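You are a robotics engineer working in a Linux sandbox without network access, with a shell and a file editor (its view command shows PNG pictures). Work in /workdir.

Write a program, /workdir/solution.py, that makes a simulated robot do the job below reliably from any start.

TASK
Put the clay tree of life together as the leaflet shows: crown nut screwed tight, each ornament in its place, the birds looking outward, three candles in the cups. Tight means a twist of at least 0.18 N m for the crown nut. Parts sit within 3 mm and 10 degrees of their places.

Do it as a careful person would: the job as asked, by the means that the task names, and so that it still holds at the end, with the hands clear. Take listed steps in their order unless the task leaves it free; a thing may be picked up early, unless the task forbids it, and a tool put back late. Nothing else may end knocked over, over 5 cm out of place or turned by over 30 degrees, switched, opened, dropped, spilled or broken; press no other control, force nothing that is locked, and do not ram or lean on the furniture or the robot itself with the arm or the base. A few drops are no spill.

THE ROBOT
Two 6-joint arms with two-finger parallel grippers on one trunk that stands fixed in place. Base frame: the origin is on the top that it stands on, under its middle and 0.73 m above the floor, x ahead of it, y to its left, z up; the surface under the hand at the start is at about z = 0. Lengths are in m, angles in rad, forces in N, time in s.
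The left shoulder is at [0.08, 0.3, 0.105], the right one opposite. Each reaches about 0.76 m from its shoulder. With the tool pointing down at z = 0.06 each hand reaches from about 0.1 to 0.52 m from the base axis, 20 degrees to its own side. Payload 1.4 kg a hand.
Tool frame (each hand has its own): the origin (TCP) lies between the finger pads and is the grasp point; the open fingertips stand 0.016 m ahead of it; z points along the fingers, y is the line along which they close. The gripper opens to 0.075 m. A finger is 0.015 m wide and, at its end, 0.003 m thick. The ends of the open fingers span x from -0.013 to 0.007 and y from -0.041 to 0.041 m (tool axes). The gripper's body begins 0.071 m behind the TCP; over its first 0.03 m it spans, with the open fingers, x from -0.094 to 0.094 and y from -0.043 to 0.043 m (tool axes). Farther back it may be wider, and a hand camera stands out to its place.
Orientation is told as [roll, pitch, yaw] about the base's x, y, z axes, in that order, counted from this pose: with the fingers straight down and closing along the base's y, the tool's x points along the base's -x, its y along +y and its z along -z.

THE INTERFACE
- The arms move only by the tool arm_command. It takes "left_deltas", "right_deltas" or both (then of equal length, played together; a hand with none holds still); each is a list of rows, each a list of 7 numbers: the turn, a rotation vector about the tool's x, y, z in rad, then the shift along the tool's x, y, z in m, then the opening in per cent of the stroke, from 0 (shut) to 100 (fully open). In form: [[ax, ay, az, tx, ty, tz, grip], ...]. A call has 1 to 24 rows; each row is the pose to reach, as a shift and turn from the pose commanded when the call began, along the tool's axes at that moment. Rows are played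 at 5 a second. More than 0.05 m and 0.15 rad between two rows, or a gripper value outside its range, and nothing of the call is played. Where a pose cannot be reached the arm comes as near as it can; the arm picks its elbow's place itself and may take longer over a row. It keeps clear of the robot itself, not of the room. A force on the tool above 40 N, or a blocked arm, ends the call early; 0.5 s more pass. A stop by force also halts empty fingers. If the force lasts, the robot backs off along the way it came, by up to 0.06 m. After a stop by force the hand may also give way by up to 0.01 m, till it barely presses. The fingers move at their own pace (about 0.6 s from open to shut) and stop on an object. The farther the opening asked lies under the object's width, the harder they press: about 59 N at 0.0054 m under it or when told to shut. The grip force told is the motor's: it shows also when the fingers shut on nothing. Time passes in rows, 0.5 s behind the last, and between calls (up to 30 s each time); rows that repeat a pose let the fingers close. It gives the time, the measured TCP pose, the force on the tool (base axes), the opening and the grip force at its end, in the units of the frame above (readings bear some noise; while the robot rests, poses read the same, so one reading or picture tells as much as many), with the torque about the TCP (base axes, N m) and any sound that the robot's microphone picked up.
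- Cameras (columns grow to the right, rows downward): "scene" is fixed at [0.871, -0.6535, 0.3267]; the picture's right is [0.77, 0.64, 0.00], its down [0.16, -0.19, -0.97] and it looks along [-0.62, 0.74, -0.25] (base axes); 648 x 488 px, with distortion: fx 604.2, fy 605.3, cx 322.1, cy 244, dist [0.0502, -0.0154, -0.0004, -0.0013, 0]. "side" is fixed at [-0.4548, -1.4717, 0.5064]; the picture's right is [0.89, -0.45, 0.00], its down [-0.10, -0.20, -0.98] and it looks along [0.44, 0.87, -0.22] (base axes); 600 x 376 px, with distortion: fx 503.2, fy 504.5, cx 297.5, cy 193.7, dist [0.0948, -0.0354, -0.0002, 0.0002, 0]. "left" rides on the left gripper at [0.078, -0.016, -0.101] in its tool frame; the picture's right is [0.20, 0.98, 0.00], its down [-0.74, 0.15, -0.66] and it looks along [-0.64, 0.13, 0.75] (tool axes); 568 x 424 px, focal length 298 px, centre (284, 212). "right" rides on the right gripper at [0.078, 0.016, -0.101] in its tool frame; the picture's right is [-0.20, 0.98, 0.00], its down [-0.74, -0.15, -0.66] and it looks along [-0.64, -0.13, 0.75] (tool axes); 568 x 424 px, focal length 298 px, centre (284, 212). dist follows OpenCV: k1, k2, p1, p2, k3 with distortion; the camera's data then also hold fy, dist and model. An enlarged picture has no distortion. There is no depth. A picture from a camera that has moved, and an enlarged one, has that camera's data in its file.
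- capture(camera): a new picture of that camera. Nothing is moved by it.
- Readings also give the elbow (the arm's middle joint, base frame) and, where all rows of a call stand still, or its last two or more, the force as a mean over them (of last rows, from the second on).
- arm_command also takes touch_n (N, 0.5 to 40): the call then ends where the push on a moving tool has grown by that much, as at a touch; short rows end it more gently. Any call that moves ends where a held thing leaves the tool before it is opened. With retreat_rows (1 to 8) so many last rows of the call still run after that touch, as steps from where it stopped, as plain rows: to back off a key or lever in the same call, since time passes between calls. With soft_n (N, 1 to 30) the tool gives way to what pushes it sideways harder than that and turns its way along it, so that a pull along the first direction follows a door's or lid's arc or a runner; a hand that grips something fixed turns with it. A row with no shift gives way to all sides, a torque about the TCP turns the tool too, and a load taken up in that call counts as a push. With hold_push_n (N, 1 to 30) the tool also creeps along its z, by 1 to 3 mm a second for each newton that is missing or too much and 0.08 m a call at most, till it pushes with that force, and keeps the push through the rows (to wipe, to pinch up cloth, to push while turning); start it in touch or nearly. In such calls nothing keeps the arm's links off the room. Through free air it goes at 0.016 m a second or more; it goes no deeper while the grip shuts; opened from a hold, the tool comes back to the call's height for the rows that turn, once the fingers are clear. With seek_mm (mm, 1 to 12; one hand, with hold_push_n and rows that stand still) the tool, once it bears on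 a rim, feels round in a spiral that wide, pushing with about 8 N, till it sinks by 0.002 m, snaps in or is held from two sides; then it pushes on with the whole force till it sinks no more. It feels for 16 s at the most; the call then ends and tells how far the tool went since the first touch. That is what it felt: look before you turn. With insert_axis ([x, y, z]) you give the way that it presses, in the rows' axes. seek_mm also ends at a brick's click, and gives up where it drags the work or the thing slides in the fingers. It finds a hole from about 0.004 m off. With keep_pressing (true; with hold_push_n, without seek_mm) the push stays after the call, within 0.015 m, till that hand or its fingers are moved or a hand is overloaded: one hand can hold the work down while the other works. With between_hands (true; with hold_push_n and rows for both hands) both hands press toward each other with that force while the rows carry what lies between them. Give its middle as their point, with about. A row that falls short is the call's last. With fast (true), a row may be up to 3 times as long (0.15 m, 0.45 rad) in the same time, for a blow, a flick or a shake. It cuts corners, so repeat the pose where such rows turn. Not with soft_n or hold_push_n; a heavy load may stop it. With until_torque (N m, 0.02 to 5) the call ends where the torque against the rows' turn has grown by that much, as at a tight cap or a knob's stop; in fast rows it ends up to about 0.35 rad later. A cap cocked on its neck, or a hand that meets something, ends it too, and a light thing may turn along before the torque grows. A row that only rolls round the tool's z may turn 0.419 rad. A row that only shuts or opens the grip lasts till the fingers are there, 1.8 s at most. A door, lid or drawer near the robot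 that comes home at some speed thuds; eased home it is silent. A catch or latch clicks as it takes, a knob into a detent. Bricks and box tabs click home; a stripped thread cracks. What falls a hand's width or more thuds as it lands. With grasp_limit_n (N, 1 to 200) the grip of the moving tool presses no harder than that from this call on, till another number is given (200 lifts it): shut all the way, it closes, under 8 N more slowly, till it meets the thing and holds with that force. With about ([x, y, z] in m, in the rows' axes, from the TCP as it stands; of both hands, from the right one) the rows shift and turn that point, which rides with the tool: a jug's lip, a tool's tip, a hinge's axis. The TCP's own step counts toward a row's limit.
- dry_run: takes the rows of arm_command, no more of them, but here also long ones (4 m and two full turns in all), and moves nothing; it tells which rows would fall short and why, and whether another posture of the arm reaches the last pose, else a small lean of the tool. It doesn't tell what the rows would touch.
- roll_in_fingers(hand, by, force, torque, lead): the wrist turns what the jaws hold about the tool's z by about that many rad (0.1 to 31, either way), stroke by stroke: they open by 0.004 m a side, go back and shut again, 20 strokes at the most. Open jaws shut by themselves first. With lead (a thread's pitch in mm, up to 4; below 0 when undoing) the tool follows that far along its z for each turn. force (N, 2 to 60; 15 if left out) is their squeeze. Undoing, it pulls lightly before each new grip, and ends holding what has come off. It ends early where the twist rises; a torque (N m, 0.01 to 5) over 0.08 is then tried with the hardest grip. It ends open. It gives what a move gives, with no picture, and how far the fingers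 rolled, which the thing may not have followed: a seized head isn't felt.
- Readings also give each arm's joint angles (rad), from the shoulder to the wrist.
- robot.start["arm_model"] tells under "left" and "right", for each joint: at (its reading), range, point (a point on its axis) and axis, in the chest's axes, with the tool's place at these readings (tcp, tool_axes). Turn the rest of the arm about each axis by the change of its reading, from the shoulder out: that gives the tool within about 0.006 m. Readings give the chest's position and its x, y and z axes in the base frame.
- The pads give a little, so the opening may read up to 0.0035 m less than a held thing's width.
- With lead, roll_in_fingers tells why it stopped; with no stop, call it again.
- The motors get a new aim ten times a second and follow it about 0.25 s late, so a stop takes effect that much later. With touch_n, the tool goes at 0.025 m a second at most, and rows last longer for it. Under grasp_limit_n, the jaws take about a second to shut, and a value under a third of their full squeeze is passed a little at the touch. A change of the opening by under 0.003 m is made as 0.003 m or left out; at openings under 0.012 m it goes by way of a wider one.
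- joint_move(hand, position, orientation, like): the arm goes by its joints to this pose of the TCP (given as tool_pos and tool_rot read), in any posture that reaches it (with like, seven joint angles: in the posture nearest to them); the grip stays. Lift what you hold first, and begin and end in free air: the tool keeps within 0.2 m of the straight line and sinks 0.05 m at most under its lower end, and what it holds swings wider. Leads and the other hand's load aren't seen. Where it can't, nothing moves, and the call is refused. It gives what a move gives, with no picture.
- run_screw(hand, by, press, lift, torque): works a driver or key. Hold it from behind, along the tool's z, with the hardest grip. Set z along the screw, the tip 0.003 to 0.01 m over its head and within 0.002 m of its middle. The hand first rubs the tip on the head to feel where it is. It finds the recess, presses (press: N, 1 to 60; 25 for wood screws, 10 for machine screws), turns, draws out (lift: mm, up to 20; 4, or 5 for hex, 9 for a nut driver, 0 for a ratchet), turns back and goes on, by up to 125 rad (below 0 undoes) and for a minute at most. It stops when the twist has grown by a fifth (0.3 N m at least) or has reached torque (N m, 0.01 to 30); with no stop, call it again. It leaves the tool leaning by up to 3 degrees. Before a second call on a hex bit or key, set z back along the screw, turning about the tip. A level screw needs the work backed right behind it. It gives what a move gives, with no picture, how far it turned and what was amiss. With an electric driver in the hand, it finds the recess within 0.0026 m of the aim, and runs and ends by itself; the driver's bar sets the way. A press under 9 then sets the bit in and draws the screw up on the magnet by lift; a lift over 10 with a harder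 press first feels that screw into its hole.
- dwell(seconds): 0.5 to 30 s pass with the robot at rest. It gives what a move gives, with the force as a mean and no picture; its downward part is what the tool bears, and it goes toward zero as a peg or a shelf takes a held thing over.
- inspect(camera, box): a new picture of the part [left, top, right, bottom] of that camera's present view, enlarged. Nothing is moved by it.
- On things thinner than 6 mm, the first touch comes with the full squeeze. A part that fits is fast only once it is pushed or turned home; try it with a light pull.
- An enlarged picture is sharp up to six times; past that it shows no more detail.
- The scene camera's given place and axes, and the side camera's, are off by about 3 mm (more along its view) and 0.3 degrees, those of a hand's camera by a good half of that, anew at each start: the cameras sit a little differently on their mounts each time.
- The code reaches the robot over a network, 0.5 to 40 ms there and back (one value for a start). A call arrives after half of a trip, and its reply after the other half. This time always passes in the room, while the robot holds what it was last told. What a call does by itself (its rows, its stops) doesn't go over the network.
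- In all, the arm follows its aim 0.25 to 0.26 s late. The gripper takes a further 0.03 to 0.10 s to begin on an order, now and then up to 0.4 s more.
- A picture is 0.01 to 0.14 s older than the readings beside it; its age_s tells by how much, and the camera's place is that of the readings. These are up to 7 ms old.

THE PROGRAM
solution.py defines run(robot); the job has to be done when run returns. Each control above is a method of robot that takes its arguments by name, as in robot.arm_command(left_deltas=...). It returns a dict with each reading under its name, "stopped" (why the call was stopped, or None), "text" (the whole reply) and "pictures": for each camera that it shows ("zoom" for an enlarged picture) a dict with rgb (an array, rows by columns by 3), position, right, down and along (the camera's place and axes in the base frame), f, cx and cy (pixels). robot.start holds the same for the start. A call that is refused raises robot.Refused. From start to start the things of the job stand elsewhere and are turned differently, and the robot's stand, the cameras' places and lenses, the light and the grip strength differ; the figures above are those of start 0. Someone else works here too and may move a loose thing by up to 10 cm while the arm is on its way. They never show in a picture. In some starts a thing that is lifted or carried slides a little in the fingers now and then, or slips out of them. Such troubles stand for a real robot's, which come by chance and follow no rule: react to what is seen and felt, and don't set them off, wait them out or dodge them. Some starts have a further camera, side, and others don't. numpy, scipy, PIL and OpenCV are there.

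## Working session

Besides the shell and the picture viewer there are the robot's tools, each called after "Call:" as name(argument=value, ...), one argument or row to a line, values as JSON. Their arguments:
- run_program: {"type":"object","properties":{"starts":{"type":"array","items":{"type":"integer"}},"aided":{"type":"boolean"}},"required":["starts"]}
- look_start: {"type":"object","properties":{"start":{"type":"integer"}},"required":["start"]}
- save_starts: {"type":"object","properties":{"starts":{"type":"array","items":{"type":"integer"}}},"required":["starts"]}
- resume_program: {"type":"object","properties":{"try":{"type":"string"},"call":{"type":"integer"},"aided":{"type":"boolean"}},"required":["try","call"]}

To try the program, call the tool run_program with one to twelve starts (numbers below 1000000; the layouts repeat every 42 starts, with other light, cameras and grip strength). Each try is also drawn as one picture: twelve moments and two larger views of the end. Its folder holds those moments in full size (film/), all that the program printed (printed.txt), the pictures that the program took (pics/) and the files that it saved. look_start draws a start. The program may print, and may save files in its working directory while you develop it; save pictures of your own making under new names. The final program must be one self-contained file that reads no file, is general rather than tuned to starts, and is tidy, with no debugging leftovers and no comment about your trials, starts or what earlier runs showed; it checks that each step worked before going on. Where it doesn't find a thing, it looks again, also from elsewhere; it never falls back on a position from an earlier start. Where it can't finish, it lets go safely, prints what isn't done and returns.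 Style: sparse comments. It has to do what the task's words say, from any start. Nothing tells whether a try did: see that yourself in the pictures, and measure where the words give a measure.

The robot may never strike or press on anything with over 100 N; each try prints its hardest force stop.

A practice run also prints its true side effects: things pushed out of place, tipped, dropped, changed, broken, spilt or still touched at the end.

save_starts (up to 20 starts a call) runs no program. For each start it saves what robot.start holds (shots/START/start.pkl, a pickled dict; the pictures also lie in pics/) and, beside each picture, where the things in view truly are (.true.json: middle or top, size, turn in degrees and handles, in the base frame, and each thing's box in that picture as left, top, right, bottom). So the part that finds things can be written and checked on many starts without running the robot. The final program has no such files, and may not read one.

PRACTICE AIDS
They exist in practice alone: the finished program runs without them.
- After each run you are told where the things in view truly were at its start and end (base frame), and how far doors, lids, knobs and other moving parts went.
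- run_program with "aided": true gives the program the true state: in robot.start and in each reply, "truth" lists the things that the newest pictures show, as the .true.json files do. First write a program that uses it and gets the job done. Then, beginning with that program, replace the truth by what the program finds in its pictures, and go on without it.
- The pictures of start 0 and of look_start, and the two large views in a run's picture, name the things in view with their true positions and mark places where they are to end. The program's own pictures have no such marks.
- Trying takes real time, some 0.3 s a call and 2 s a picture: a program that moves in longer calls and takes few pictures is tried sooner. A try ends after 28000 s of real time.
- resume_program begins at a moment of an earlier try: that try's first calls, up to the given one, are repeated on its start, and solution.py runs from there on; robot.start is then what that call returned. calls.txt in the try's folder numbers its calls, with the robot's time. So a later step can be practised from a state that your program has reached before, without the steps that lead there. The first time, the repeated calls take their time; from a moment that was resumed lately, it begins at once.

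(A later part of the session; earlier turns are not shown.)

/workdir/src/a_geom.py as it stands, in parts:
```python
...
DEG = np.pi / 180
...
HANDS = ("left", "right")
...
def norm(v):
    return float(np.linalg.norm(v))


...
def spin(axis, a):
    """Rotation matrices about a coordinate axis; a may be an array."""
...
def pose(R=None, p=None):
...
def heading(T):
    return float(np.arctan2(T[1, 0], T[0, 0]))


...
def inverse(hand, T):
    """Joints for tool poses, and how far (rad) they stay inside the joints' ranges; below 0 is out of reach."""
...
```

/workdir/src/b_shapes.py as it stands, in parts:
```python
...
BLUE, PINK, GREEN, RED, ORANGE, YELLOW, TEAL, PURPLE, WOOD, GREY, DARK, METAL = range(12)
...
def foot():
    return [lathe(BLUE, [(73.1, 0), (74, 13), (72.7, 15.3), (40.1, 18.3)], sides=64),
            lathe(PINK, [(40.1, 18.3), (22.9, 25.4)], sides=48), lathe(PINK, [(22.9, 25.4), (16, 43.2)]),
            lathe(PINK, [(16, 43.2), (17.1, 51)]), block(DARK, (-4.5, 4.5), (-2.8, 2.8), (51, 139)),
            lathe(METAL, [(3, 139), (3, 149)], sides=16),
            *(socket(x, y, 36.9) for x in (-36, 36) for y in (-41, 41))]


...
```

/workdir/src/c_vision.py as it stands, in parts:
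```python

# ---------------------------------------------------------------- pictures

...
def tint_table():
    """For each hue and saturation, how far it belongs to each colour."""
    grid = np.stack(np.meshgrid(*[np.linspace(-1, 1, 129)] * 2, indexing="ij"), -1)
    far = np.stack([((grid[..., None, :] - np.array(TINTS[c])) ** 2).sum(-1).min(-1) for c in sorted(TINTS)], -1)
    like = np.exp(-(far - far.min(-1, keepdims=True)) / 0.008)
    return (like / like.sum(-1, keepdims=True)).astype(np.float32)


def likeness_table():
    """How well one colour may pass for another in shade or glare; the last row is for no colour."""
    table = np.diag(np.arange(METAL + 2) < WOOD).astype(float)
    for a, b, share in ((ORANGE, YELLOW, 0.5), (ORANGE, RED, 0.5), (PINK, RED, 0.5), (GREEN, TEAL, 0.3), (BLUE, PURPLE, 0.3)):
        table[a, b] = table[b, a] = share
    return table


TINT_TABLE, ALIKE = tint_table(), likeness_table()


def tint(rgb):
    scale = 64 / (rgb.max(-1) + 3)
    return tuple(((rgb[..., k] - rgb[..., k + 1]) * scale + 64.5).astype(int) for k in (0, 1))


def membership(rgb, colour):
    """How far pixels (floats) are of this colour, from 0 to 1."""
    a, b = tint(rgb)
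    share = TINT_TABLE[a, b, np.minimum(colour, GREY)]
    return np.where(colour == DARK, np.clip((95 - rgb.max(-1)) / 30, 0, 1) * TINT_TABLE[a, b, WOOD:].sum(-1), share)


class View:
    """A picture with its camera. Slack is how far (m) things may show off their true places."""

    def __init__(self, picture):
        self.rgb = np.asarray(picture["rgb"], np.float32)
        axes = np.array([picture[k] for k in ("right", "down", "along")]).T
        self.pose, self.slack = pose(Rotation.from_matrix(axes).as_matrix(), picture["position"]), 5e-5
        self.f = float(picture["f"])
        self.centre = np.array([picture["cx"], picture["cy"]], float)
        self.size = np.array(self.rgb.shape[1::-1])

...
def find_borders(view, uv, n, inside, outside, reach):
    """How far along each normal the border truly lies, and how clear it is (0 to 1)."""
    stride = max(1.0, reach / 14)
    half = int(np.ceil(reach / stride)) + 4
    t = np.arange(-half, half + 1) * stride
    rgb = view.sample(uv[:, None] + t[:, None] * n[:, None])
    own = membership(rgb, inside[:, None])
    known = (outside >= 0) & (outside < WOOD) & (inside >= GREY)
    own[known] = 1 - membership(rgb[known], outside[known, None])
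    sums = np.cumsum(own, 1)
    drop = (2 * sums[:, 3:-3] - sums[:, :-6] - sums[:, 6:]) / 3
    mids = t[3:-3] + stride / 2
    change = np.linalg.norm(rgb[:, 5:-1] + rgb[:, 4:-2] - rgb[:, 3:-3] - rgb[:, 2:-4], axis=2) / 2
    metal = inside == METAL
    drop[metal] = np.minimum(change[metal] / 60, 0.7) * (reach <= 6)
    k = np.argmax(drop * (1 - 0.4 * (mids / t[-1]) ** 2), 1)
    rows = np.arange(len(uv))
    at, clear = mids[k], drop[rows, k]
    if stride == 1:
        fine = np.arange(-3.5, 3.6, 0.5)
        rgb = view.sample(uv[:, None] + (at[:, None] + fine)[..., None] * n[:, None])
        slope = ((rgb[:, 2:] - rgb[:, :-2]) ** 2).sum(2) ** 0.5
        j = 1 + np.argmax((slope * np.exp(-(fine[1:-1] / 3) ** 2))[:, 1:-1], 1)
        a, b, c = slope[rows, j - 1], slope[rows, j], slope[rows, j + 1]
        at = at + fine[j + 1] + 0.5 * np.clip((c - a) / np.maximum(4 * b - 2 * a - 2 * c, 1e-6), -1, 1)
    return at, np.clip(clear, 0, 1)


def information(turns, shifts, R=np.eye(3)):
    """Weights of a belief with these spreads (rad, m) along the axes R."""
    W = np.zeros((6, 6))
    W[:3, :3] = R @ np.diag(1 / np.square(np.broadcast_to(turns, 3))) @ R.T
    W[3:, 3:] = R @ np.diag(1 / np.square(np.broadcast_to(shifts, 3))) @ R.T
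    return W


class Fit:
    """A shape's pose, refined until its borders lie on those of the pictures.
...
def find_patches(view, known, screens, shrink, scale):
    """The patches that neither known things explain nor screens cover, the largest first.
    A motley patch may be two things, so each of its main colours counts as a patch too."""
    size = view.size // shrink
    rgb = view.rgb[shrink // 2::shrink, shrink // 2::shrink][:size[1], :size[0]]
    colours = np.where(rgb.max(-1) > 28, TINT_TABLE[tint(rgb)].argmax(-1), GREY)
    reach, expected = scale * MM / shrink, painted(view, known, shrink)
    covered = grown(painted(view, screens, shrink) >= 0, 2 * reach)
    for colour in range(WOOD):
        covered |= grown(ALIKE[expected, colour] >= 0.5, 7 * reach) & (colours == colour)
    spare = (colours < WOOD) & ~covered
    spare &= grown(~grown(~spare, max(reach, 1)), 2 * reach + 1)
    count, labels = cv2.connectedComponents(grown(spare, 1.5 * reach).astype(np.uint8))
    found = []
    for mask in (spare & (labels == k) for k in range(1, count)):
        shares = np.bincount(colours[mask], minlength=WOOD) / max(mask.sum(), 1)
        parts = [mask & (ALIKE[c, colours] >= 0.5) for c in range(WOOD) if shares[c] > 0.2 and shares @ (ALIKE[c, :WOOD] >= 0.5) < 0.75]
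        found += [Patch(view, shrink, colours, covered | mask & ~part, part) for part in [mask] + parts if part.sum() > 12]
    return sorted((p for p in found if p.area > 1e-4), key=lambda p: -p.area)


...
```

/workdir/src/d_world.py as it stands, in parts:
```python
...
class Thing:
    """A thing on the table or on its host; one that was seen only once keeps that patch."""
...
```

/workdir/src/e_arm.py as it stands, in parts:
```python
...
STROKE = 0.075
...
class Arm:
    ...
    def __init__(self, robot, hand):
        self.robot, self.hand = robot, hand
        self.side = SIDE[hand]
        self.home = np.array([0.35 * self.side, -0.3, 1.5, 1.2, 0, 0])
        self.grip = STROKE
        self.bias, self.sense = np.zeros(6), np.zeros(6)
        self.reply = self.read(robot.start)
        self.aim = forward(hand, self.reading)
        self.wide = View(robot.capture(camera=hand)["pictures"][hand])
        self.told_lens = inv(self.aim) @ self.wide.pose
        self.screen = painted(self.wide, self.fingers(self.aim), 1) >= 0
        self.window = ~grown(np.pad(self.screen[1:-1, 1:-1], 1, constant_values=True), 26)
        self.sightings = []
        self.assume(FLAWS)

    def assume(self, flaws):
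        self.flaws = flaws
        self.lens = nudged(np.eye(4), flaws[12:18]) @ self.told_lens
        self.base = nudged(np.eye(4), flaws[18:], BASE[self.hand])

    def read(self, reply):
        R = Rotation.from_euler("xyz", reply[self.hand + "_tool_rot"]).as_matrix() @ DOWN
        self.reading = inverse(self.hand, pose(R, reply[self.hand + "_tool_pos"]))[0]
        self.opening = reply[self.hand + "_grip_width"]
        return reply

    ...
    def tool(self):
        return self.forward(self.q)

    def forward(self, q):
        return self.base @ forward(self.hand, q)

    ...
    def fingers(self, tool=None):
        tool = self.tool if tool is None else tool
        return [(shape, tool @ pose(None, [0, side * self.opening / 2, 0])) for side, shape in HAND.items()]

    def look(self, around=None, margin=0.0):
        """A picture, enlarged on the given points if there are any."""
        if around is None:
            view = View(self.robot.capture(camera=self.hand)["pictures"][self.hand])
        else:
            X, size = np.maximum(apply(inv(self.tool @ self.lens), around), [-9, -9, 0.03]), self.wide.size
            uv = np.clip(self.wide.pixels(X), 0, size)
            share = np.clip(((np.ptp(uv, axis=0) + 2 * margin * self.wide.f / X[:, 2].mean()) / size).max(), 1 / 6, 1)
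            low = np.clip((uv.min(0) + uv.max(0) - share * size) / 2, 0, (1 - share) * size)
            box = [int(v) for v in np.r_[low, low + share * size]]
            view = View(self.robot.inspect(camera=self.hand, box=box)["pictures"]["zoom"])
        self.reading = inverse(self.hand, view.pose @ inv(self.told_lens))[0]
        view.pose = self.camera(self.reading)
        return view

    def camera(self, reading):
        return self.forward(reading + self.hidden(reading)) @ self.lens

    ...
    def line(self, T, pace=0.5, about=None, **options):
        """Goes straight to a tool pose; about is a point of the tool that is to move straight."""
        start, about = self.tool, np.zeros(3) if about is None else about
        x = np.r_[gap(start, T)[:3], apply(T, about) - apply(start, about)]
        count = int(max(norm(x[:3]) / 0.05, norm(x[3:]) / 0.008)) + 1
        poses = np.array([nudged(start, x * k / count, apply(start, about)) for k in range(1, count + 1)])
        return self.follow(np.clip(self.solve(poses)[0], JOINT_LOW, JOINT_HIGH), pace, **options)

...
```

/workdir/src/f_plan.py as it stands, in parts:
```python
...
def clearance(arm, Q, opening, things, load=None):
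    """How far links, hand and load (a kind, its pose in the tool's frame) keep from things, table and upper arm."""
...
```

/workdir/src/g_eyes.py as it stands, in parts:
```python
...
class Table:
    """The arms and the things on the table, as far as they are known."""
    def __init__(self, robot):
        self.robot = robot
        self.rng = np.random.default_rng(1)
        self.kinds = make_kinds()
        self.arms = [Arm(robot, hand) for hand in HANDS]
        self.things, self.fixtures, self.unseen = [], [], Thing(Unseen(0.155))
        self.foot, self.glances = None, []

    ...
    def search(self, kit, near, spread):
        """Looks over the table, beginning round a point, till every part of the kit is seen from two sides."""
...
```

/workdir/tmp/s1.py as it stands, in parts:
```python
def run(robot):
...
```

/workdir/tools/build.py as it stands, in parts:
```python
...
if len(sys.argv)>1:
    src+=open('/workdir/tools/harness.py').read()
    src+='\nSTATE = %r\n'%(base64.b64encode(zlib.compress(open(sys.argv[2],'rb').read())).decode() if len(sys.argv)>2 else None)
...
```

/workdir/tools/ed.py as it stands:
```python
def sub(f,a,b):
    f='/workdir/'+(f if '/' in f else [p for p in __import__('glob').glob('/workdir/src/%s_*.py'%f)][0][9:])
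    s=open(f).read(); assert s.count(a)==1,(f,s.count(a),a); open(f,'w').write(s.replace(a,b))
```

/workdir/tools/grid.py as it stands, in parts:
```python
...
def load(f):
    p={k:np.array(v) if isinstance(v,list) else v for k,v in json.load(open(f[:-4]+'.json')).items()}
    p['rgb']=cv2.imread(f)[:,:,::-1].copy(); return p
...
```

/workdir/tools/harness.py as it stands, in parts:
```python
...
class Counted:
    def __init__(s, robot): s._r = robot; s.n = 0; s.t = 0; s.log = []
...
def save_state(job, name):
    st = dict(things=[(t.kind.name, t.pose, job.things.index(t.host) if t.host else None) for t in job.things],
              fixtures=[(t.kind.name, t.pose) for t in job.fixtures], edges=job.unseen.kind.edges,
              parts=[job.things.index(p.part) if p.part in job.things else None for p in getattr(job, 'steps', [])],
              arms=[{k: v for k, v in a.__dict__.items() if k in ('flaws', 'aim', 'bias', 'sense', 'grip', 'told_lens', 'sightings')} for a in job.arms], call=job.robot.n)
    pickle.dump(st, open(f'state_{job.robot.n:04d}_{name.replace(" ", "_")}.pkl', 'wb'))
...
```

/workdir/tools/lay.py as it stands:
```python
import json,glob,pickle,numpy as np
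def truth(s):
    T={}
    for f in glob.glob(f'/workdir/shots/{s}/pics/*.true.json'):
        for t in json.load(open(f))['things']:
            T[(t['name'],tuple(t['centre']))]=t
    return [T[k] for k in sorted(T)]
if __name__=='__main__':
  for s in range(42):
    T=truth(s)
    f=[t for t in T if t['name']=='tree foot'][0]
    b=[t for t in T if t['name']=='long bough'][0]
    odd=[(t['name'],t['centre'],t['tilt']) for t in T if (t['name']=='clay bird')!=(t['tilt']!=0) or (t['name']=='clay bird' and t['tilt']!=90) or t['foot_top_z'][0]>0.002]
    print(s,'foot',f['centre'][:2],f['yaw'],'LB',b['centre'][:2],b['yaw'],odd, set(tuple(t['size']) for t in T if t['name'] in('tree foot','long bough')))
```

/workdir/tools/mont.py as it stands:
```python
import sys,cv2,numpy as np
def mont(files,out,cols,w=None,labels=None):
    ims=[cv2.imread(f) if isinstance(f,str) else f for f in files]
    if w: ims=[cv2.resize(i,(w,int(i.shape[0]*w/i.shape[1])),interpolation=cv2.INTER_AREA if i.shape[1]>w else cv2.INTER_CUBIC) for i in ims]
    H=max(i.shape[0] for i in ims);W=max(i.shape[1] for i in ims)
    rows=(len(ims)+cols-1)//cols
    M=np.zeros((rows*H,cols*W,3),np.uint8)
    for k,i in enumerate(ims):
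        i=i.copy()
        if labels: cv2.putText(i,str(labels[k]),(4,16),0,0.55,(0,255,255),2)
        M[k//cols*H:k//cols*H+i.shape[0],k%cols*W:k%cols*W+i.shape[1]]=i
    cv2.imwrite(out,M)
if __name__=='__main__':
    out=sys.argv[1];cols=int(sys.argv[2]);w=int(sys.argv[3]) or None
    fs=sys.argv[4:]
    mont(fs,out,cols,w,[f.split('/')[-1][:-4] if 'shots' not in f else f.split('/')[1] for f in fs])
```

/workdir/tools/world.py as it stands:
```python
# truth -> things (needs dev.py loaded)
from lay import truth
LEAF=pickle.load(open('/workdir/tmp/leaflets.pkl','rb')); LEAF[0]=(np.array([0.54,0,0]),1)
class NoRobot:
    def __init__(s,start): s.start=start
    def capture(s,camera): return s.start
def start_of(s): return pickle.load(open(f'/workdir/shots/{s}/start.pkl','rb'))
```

View /workdir/tmp/m1.png

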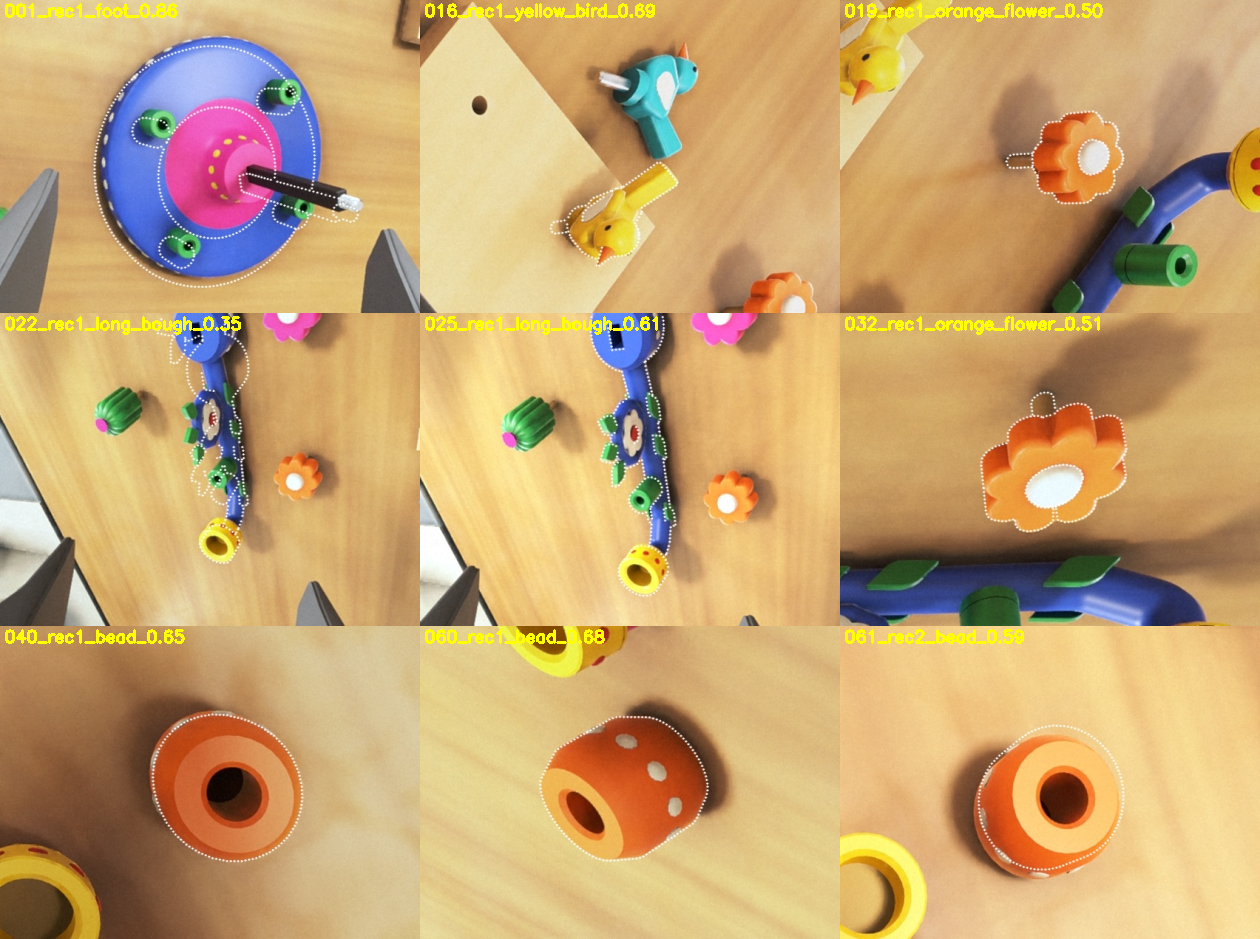

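```bash
cd /workdir; ls runs/023_start24/film; cat runs/023_start24/printed.txt | head; python - <<'E'
import sys,glob,cv2
sys.path.insert(0,'tools')
from mont import mont
d='runs/023_start24/'
fs=sorted(glob.glob(d+'pics/0[012]*.png'))
fs=[f for f in fs if '000_' not in f and '001_' not in f and '002_' not in f][:7]+sorted(glob.glob(d+'film/*'))[:2]
mont([cv2.imread(f) for f in fs],'tmp/m1.png',3,420,[f.split('/')[-1] for f in fs])
E
```

```text
00_0s.png
01_25s.png
02_45s.png
03_66s.png
04_86s.png
05_107s.png
06_142s.png
07_171s.png
08_203s.png
09_239s.png
10_282s.png
11_322s.png
missing ['orange flower', 'bead'] 14 3 t 322.2 real 360
```

View /workdir/tmp/m1.png

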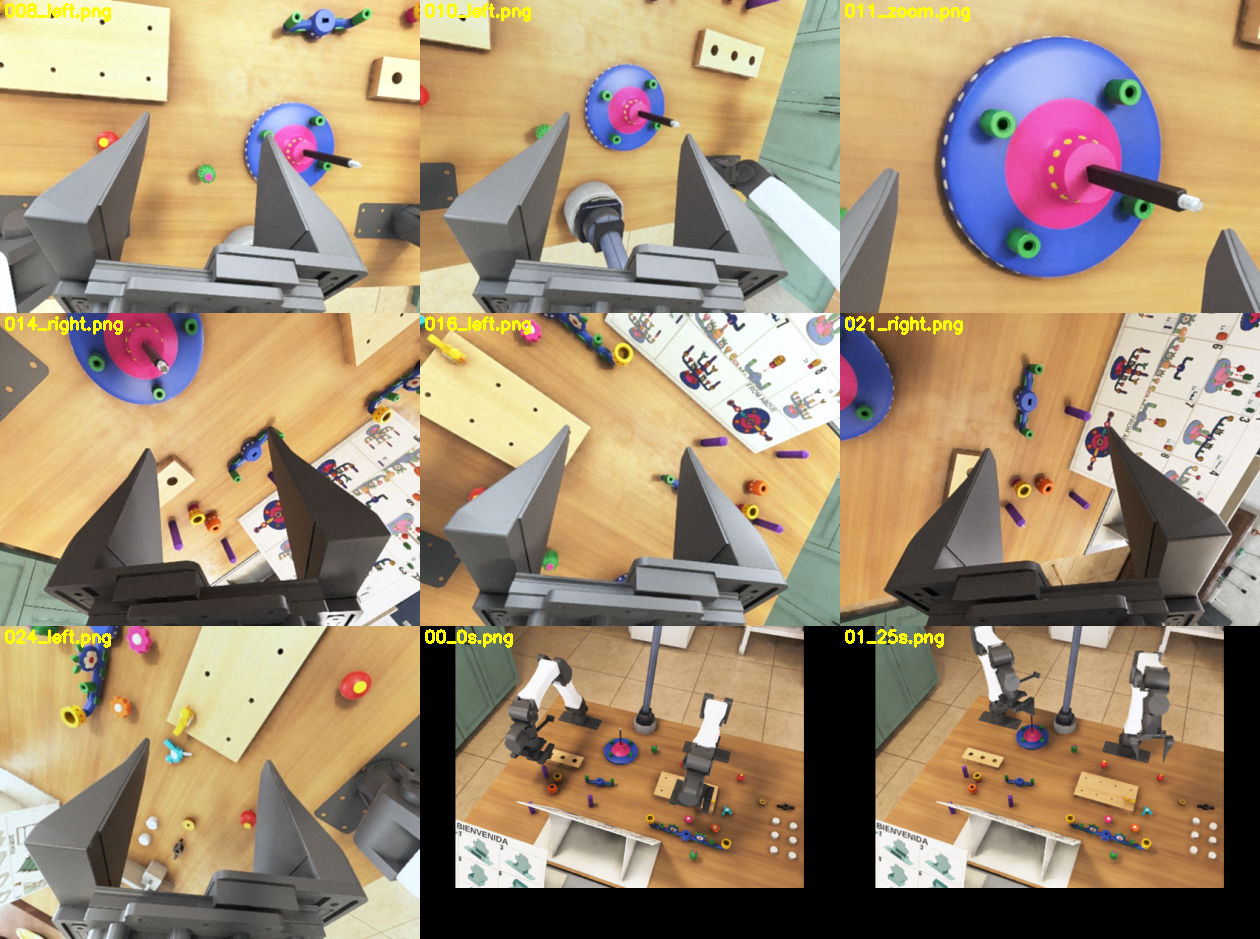

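```bash
cd /workdir; cat runs/023_start24/pics/014_right.json | head -c 700; echo; cat > tools/runs.py <<'E'
# helpers to re-examine a run's pictures (after dev.py, world.py)
import json
def load_pic(f):
    j=json.load(open(f.replace('.png','.json'))); j['rgb']=cv2.imread(f)[:,:,::-1]; return j
def job_of(run,state=None):
    s=int(run.rstrip('/').split('start')[-1]); st=pickle.load(open(state or sorted(glob.glob(run+'/state_*'))[-1],'rb'))
    S=dict(start_of(s%42)); S['pictures']={h:load_pic(f'{run}/pics/000_{h}.png') for h in HANDS}
    job=Table(NoRobot(S))
    job.things=[Thing(job.kinds[n],T) for n,T,h in st['things']]; job.fixtures=[Thing(job.kinds[n],T) for n,T in st['fixtures']]
    job.foot=job.things[0]
    for a,d in zip(job.arms,st['arms']): a.__dict__.update(d); a.assume(a.flaws)
    return job
def view_of(job,f,hand=None):
    j=load_pic(f); v=View(j)
    def miss(a):
        q,room=inverse(a.hand,v.pose@inv(a.told_lens)); return norm(forward(a.hand,q)[:3,3]-(v.pose@inv(a.told_lens))[:3,3])
    hand=hand or j.get('of') or j.get('camera')
    a=job.arms[HANDS.index(hand)]; a.reading=inverse(a.hand,v.pose@inv(a.told_lens))[0]; v.pose=a.camera(a.reading); return a,v
E
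cat runs/023_start24/pics/011_zoom.json | head -c 900; ls runs/023_start24/pics | grep png | sed -n 7,26p | tr '\n' ' '
```

```text
{"position": [0.0993, -0.1041, 0.3177], "right": [0.6, 0.74, 0.3039], "down": [0.5426, -0.6556, 0.5251], "along": [0.5879, -0.1501, -0.795], "f": 297.6, "cx": 284.0, "cy": 212.0, "age_s": 0.098}
{"position": [0.2193, 0.1279, 0.3535], "right": [0.1462, -0.8684, 0.4737], "down": [-0.932, 0.0396, 0.3603], "along": [-0.3317, -0.4942, -0.8036], "f": 824.5, "cx": 304.8, "cy": 396.3, "age_s": 0.096}008_left.png 010_left.png 011_zoom.png 014_right.png 016_left.png 021_right.png 024_left.png 028_zoom.png 032_zoom.png 035_zoom.png 037_zoom.png 040_zoom.png 042_zoom.png 045_zoom.png 049_zoom.png 052_zoom.png 054_zoom.png 060_zoom.png 064_zoom.png 068_zoom.png 
```

```bash
cd /workdir; cat > tmp/a1.py <<'E'
for f in ('dev','world','runs'): exec(open(f'/workdir/tools/{f}.py').read())
run='runs/023_start24'; job=job_of(run)
print(job.foot.pose[:3,3], heading(job.foot.pose)/DEG)
for a in job.arms: print(a.flaws.reshape(4,6)*1e3, len(a.sightings))
for n,h in (('008_left','left'),('011_zoom','left'),('014_right','right'),('021_right','right'),('028_zoom','right'),('032_zoom','right'),('035_zoom','right'),('037_zoom','right'),('040_zoom','right'),('042_zoom','right'),('045_zoom','right'),('049_zoom','left')):
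    a,v=view_of(job,f'{run}/pics/{n}.png',h); best=None
    for x,y,yaw in ((0.19,-0.05,19),(0.15,-0.05,30),(0.11,-0.05,44),(0.12,-0.1,30),(0.16,-0.1,30),(0.12,-0.13,0)):
        F=Fit([v],job.foot.kind,pose(spin(2,yaw*DEG),[x,y,0]),information([.02,.02,.5],[.05,.05,.003]),a.fingers(),(25,16,10,6,4,2,1))
        if best is None or F.score>best.score: best=F
    t=Thing(job.foot.kind,best.pose)
    print(n,round(best.score,2),best.pose[:3,3]*1e3,round(heading(best.pose)/DEG),'tool',a.tool[:3,3]*1e3,'z',a.tool[:3,2],'clear',clearance(a,a.q[None],STROKE,[t]), 'q',a.q)
E
python tmp/a1.py
```

```text
[ 0.12 -0.06  0.  ] 44.16766972243139
[[ -3.68   3.4   -8.48  24.66  44.65 -12.93]
 [  0.     1.02   1.04  11.66  14.08  11.22]
 [  2.37   1.9    0.01   2.1    0.23  -1.77]
 [ -0.64 -16.33  -1.64  13.68  -8.49  -3.3 ]] 6
[[  0.06  -1.32  -0.47 -35.6  -26.87  68.98]
 [  0.     1.06   1.1   10.81  11.73  12.11]
 [  0.33   0.8   -0.45   0.91   1.16  -0.25]
 [ -0.97 -14.77   0.03   0.     0.01   0.82]] 6
008_left 0.72 [193.22 -54.04   0.01] 18 tool [211.25 107.42 215.74] z [ 0.54 -0.08 -0.84] clear [0.04] q [-1.47 -0.42  1.99  1.42  0.54 -1.81]
011_zoom 0.73 [195.39 -53.02  -0.2 ] 19 tool [195.97  62.13 247.92] z [ 0.41 -0.36 -0.84] clear [0.04] q [-1.45 -0.43  1.86  1.27  0.36 -1.75]
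014_right 0.75 [ 139.54 -108.22   -1.24] 23 tool [ 174.6  -119.81  211.65] z [ 0.14  0.31 -0.94] clear [0.04] q [ 0.68 -0.39  1.85  1.38  0.16 -1.09]
021_right 0.76 [ 125.13 -122.13   -0.14] 21 tool [269.5  -99.32 266.73] z [ 0.41  0.38 -0.83] clear [0.04] q [ 0.53 -0.34  1.72  1.19  0.13 -1.51]
028_zoom 0.83 [ 124.47 -121.22   -0.8 ] 22 tool [179.81 -60.12 151.66] z [-0.19  0.29 -0.94] clear [0.04] q [ 0.72 -0.09  1.92  1.28  0.36 -1.43]
032_zoom 0.78 [ 125.05 -125.45    0.62] 21 tool [ 105.3  -120.45  168.87] z [ 0.57  0.41 -0.72] clear [0.03] q [ 2.02 -0.48  2.2   1.24 -0.75  0.26]
035_zoom 0.76 [ 124.49 -126.68    0.33] 21 tool [192.65 -74.25 179.11] z [-0.03  0.27 -0.96] clear [0.04] q [ 1.08 -0.29  1.89  1.32  0.17  1.96]
037_zoom 0.77 [ 126.01 -127.32   -0.56] 21 tool [ 191.8  -151.54  147.44] z [-0.15  0.7  -0.7 ] clear [0.03] q [ 0.36 -0.42  2.16  1.25  0.79  1.1 ]
040_zoom 0.8 [115.37 -57.09   0.27] 44 tool [123.44 -87.97 164.86] z [ 0.38  0.36 -0.85] clear [0.01] q [ 1.34 -0.5   2.09  1.09 -0.28 -0.79]
042_zoom 0.78 [116.14 -58.09  -0.2 ] 44 tool [125.76 -96.97 151.65] z [-0.12  0.47 -0.88] clear [0.02] q [ 0.97 -0.39  2.07  1.12  0.38  0.1 ]
045_zoom 0.76 [115.86 -57.64  -0.16] 44 tool [115.94 -86.82 180.26] z [ 0.24  0.27 -0.93] clear [0.03] q [ 1.7  -0.49  2.08  1.3  -0.26  1.74]
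049_zoom 0.69 [139.65 -30.28 -22.94] 39 tool [ 75.   -71.65 119.05] z [ 0.58  0.4  -0.71] clear [0.04] q [-1.69  1.13  0.24  2.35  0.54  1.66]
```

```bash
cd /workdir; cat > tmp/a2.py <<'E'
import cv2,glob,numpy as np,re,sys
sys.path.insert(0,'tools')
from mont import mont
fs=[f for f in sorted(glob.glob('runs/023_*/d*.jpg')) if re.search('bead_0.[56]|orange_flower_0.(4[5-9]|[5-9])',f)]
fs=fs[::max(1,len(fs)//8)][:8]
ims=[]
for f in fs:
    im=cv2.imread(f); rgb=im[:,:,::-1].astype(float); mx=rgb.max(-1)+3
    a=(rgb[...,0]-rgb[...,1])/mx; b=(rgb[...,1]-rgb[...,2])/mx
    P=np.full((424,568,3),255,np.uint8)
    for k in range(0,9): cv2.line(P,(int(k*.1*700),0),(int(k*.1*700),424),(200,200,200)); 
    for k in range(0,260,50): cv2.line(P,(0,423-int(k*1.6)),(568,423-int(k*1.6)),(200,200,200))
    s=(slice(None,None,2),slice(None,None,2)); k=(b[s]>0.12)&(a[s]>0)
    P[(423-mx[s][k]*1.6).astype(int).clip(0,423),(a[s][k]*700).astype(int).clip(0,567)]=im[s][k]
    ims+= [im,P]
mont(ims,'tmp/m1.png',4,320,[f[9:16] for f in fs for _ in (0,1)])
E
python tmp/a2.py
```

```text
(no output)
```

View /workdir/tmp/m1.png

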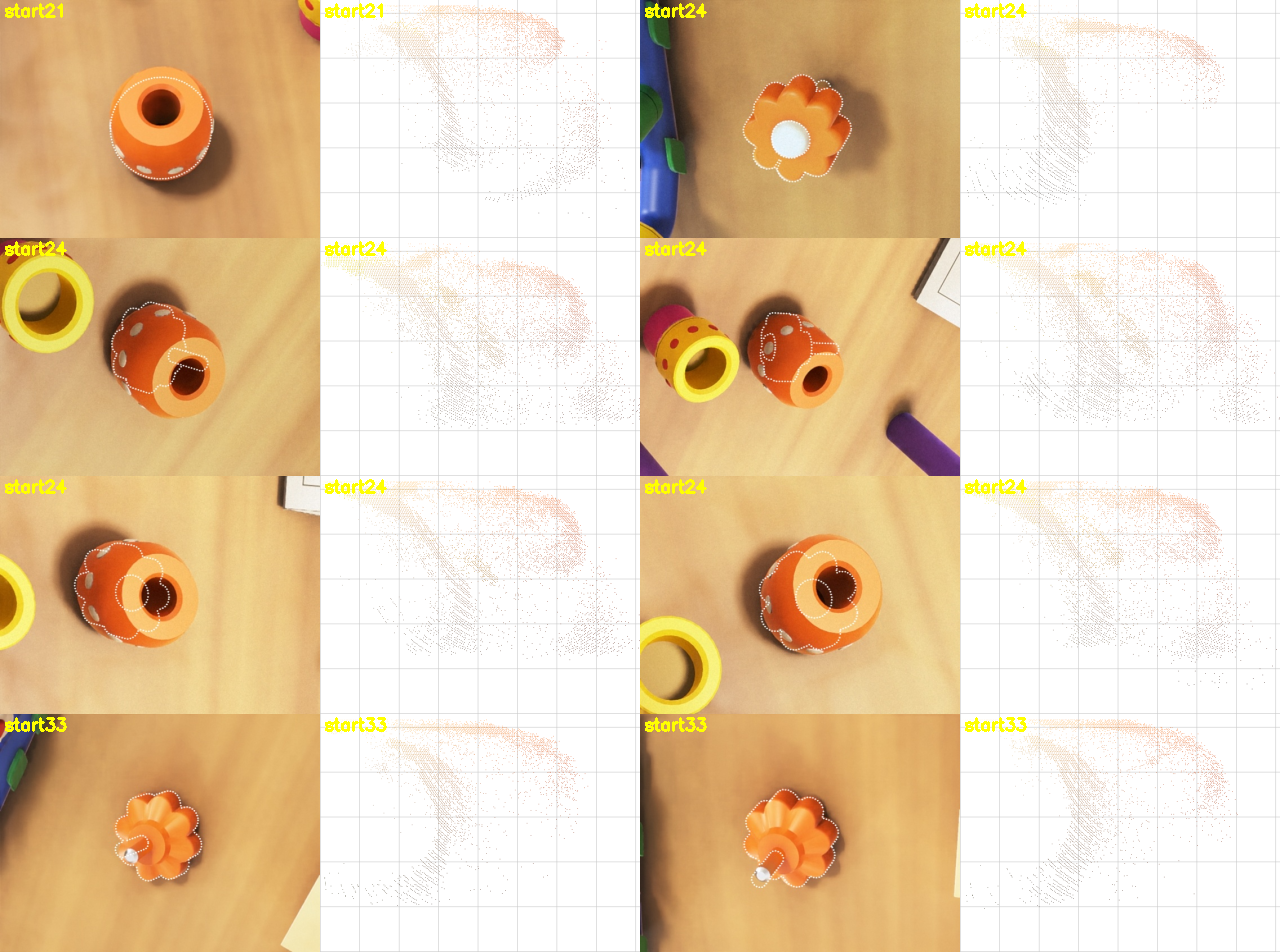

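```bash
cd /workdir; cat > tmp/a3.py <<'E'
import cv2,glob,numpy as np,sys,os
sys.path.insert(0,'tools')
from mont import mont
np.set_printoptions(precision=2,suppress=True,linewidth=200)
rows=[]
P=np.full((500,800,3),255,np.uint8)
for k in range(0,9): cv2.line(P,(int(k*.1*1200),0),(int(k*.1*1200),500),(200,200,200))
for k in range(0,260,50): cv2.line(P,(0,499-int(k*1.9)),(800,499-int(k*1.9)),(200,200,200))
for s in range(42):
    for h in ('left','right'):
        rgb=cv2.blur(cv2.imread(f'shots/{s}/pics/000_{h}.png'),(3,3))[:,:,::-1].astype(float); mx=rgb.max(-1)+3
        a=(rgb[...,0]-rgb[...,1])/mx; b=(rgb[...,1]-rgb[...,2])/mx
        k=(b>0.15)&(a>0.05)&(a<0.45)&(b<0.42)
        top=np.percentile(rgb.reshape(-1,3),99.9,axis=0)
        rows.append([s,*top,np.median(rgb[k][:,0]),np.median(a[k]),np.median(b[k])])
        pts=[(np.median(a[m]),v+5) for v in range(40,255,10) for m in [k&(rgb[...,0]>=v)&(rgb[...,0]<v+10)] if m.sum()>300]
        cv2.polylines(P,[np.array([(x*1200,499-y*1.9) for x,y in pts],np.int32)],False,tuple(int(c) for c in np.random.randint(0,200,3)))
rows=np.array(rows)
for j in range(1,7): print(np.percentile(rows[:,j],[0,5,25,50,75,95,100]))
cv2.imwrite('tmp/m1.png',P)
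for d in sorted(glob.glob('runs/02[23]*')):
    for h in ('left','right'):
        X=np.array([np.percentile(cv2.blur(cv2.imread(f),(3,3))[:,:,::-1].reshape(-1,3),99.9,axis=0) for f in glob.glob(d+f'/pics/*_{h}.png')]); print(d,h,len(X),np.percentile(X,[50,100],axis=0).ravel())
E
python tmp/a3.py
```

```text
[220. 232. 246. 255. 255. 255. 255.]
[216.  225.9 242.5 255.  255.  255.  255. ]
[211.  222.3 241.  254.  255.  255.  255. ]
[182.   196.15 209.75 225.   239.25 253.   254.  ]
[0.13 0.15 0.17 0.19 0.21 0.24 0.27]
[0.25 0.26 0.26 0.27 0.28 0.28 0.3 ]
runs/022_start24 left 6 [252.5 255.  255.  255.  255.  255. ]
runs/022_start24 right 6 [243.  242.5 244.  255.  255.  255. ]
runs/022_start38 left 6 [255. 255. 255. 255. 255. 255.]
runs/022_start38 right 6 [243.5 237.  238.5 255.  254.  254. ]
runs/022_start9 left 6 [255. 255. 255. 255. 255. 255.]
runs/022_start9 right 6 [236.5 236.  230.5 255.  255.  253. ]
runs/023_start21 left 26 [247.5 248.  250.5 255.  255.  255. ]
runs/023_start21 right 31 [253. 253. 251. 255. 255. 255.]
runs/023_start24 left 30 [252.5 255.  255.  255.  255.  255. ]
runs/023_start24 right 25 [249. 246. 248. 255. 255. 255.]
runs/023_start33 left 28 [247.  246.5 249.5 255.  255.  255. ]
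runs/023_start33 right 27 [218. 223. 228. 240. 243. 245.]
```

View /workdir/tmp/m1.png

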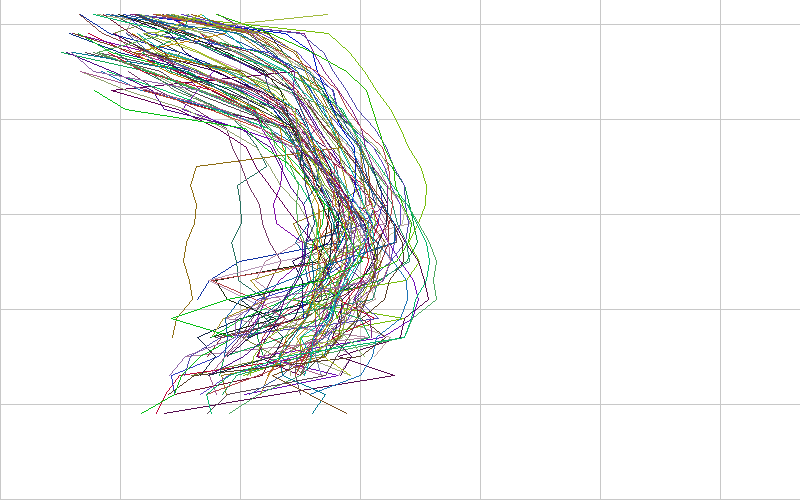

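```bash
cd /workdir; python - <<'E'
import sys; sys.path.insert(0,'tools')
from ed import sub
sub('c','''def tint(rgb):
    scale = 64 / (rgb.max(-1) + 3)
    return tuple(((rgb[..., k] - rgb[..., k + 1]) * scale + 64.5).astype(int) for k in (0, 1))


def membership(rgb, colour):
    """How far pixels (floats) are of this colour, from 0 to 1."""
    a, b = tint(rgb)
''','''WHITES = np.arange(230.0, 300.0, 3.0)


def tint(rgb, white):
    """Indices into the tint table, after undoing how a camera with this white level bleaches what is bright."""
    rgb = rgb / np.sqrt(1 - np.minimum(rgb / white, 0.96) ** 6)
    scale = 64 / (rgb.max(-1) + 3)
    return tuple(((rgb[..., k] - rgb[..., k + 1]) * scale + 64.5).astype(int) for k in (0, 1))


def white_votes(rgb):
    """For each white level, how much of a picture then has the colour of the table's wood."""
    tints = np.array([tint(rgb[::8, ::8], white) for white in WHITES]) / 64 - 1
    return np.exp(-((tints[:, 0] - 0.275) / 0.05) ** 2 - ((tints[:, 1] - 0.28) / 0.1) ** 2).mean((1, 2))


def membership(rgb, colour, white):
    """How far pixels (floats) are of this colour, from 0 to 1."""
    a, b = tint(rgb, white)
''')
sub('c','''TINT_TABLE, ALIKE = tint_table(), likeness_table()


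WHITES''','''TINT_TABLE, ALIKE = tint_table(), likeness_table()
WHITES''')
sub('c','''    def __init__(self, picture):
        self.rgb = np.asarray(picture["rgb"], np.float32)''','''    def __init__(self, picture):
        self.rgb, self.white = np.asarray(picture["rgb"], np.float32), 260.0''')
sub('c','membership(rgb, inside[:, None])','membership(rgb, inside[:, None], view.white)')
sub('c','membership(rgb[known], outside[known, None])','membership(rgb[known], outside[known, None], view.white)')
sub('c','TINT_TABLE[tint(rgb)]','TINT_TABLE[tint(rgb, view.white)]')
sub('e','''        self.sightings = []
''','''        self.sightings, self.votes = [], white_votes(self.wide.rgb)
''')
sub('e','''["pictures"][self.hand])
        else:''','''["pictures"][self.hand])
            self.votes += white_votes(view.rgb)
        else:''')
sub('e','''        view.pose = self.camera(self.reading)
''','''        view.pose, view.white = self.camera(self.reading), float(WHITES[np.argmax(self.votes)])
''')
sub('tools/harness.py',"'told_lens', 'sightings')","'told_lens', 'sightings', 'votes')")
E
cat >> tools/runs.py <<'E'
def hand_of(job,f):
    v=View(load_pic(f)); n=int(os.path.basename(f)[:3]); best=None
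    for h in HANDS:
        if h in os.path.basename(f): return h
    # zoom: same place as the nearest wide picture, else by reach
    for g in sorted(glob.glob(os.path.dirname(f)+'/*_[lr]*.png'),key=lambda g:abs(int(os.path.basename(g)[:3])-n))[:30]:
        if norm(np.array(json.load(open(g.replace('.png','.json')))['position'])-v.pose[:3,3])<0.003: return os.path.basename(g)[4:-4]
    return max(job.arms,key=lambda a:inverse(a.hand,v.pose@inv(a.told_lens))[1]).hand
PAL=np.array([(200,60,20),(180,80,255),(0,160,0),(0,0,200),(0,128,255),(0,255,255),(200,200,0),(160,0,120),(90,110,130),(200,200,200)],np.uint8)
def classes(v): return PAL[np.where(v.rgb.max(-1)>28,TINT_TABLE[tint(v.rgb,v.white)].argmax(-1),GREY)]
E
cat > tmp/a4.py <<'E'
for f in ('dev','world','runs'): exec(open(f'/workdir/tools/{f}.py').read())
ims=[];names=[]
W=[]
for s in range(42):
    for h in HANDS:
        v=View(load_pic(f'shots/{s}/pics/000_{h}.png')); vo=white_votes(v.rgb); v.white=WHITES[vo.argmax()]; c=classes(v)
        W.append((v.white,vo.max(),(c==PAL[ORANGE]).all(-1).mean(),np.median(v.rgb[:250,:,0]),s,h))
print(np.percentile([w[0] for w in W],[0,5,25,50,75,95,100]))
for w in sorted(W,key=lambda w:-w[2])[:3]+sorted(W,key=lambda w:-w[3])[:1]:
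    v=View(load_pic(f'shots/{w[4]}/pics/000_{w[5]}.png')); v.white=w[0]; ims+=[v.rgb[:,:,::-1].astype(np.uint8),classes(v)]; names+=[str(w[4:]),str(w[0])]
for run in sorted(glob.glob('runs/023*')):
    job=job_of(run)
    for a in job.arms:
        V=np.cumsum([white_votes(View(load_pic(f)).rgb) for f in sorted(glob.glob(run+f'/pics/*_{a.hand}.png'))],0); a.votes=V[-1]; print(run,a.hand,WHITES[V.argmax(1)][[0,2,4,8,-1]])
    out=[]
    for f in sorted(glob.glob(run+'/pics/*zoom.png')):
        a,v=view_of(job,f,hand_of(job,f)); v.white=WHITES[a.votes.argmax()]; c=classes(v); out.append(((c==PAL[ORANGE]).all(-1).mean(),f,v,c))
    out=[o for o in out if o[0]>0.02]
    for o in out[::max(1,len(out)//3)][:3]: ims+=[o[2].rgb[:,:,::-1].astype(np.uint8),o[3]]; names+=[o[1][9:],str(o[2].white)]
mont(ims,'tmp/m1.png',6,213,names)
E
python tmp/a4.py
```

```text
[239.   248.   263.   276.5  296.75 299.   299.  ]
runs/023_start21 left [275. 287. 296. 293. 293.]
runs/023_start21 right [263. 293. 287. 278. 278.]
runs/023_start24 left [260. 269. 269. 269. 266.]
runs/023_start24 right [248. 281. 287. 287. 281.]
runs/023_start33 left [260. 275. 281. 287. 287.]
runs/023_start33 right [248. 242. 248. 242. 242.]
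```

View /workdir/tmp/m1.png

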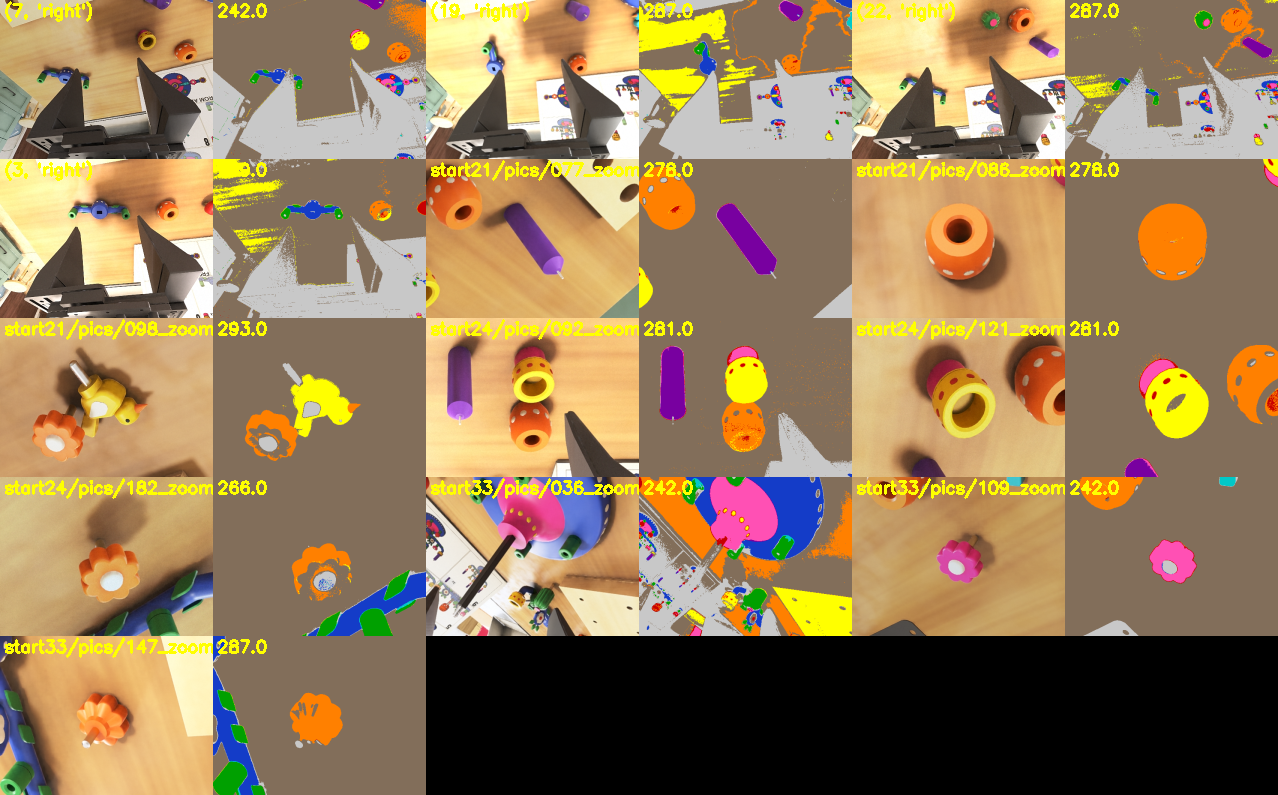

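```bash
cd /workdir; python - <<'E'
import sys,re; sys.path.insert(0,'tools')
from ed import sub
s=open('src/c_vision.py').read()
a=s.index('WHITES = '); b=s.index('    share = TINT_TABLE[a, b, np.minimum')
s=s[:a]+'''

def tint(rgb, wood=(255, 1.0)):
    """Indices into the tint table. Bright orange pales to the colour of wood, but stays redder than wood as bright."""
    top = rgb.max(-1) + 3
    red, yellow = ((rgb[..., k] - rgb[..., k + 1]) / top for k in (0, 1))
    pale = (top > wood[0]) & (red > wood[1] + 0.075 - 0.001 * (top - wood[0])) & (np.abs(yellow - 0.25) < 0.13)
    return tuple((64 * v + 64.5).astype(int) for v in (np.where(pale, np.maximum(red, 0.5), red), yellow))


def wood_tone(rgb):
    """Brightness and redness of the well lit wood in a picture."""
    wood = rgb[TINT_TABLE[tint(rgb)][..., WOOD] > 0.5]
    if len(wood) < 200:
        return 255, 1.0
    wood = wood[wood[:, 0] >= np.median(wood[:, 0])]
    return max(wood[:, 0].min(), 170), max(np.percentile(1 - wood[:, 1] / wood[:, 0], 70), 0.17)


def membership(rgb, colour, wood):
    """How far pixels (floats) are of this colour, from 0 to 1."""
    a, b = tint(rgb, wood)
'''+s[b:]
s=s.replace('view.white','view.wood').replace('''        self.rgb, self.white = np.asarray(picture["rgb"], np.float32), 260.0''','''        self.rgb = np.asarray(picture["rgb"], np.float32)
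        self.wood = wood_tone(self.rgb[::6, ::6])''')
open('src/c_vision.py','w').write(s)
sub('e','''        self.sightings, self.votes = [], white_votes(self.wide.rgb)
''','''        self.sightings = []
''')
sub('e','''            self.votes += white_votes(view.rgb)
''','')
sub('e','view.pose, view.white = self.camera(self.reading), float(WHITES[np.argmax(self.votes)])','view.pose = self.camera(self.reading)')
sub('tools/harness.py',"'told_lens', 'sightings', 'votes')","'told_lens', 'sightings')")
sub('tools/runs.py','v.white','v.wood')
E
cat > tmp/a4.py <<'E'
for f in ('dev','world','runs'): exec(open(f'/workdir/tools/{f}.py').read())
ims=[];names=[]
def gain(v):
    c=classes(v); w=v.wood; v.wood=(255,1.); c0=classes(v); v.wood=w; return (c!=c0).any(-1).mean(),c
out=[]
for f in glob.glob('shots/*/pics/000_[lr]*.png')+glob.glob('runs/02[23]*/pics/*_[lr]*.png'):
    v=View(load_pic(f)); out.append((gain(v)[0],f))
for g,f in sorted(out)[::-1][:6]:
    v=View(load_pic(f)); ims+=[v.rgb[:,:,::-1].astype(np.uint8),gain(v)[1]]; names+=[f[5:],'%d %.2f'%v.wood]
for run in sorted(glob.glob('runs/023*')):
    out=[]
    for f in sorted(glob.glob(run+'/pics/*zoom.png')):
        v=View(load_pic(f)); g,c=gain(v); out.append((g,(c==PAL[ORANGE]).all(-1).mean(),f,v,c))
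    out=sorted([o for o in out if o[1]>0.015],key=lambda o:-o[0])
    for o in out[::max(1,len(out)//4)][:4]: ims+=[o[3].rgb[:,:,::-1].astype(np.uint8),o[4]]; names+=[o[2][9:],'%d %.2f'%o[3].wood]
mont(ims,'tmp/m1.png',6,213,names)
E
python tmp/a4.py
```

```text
(no output)
```

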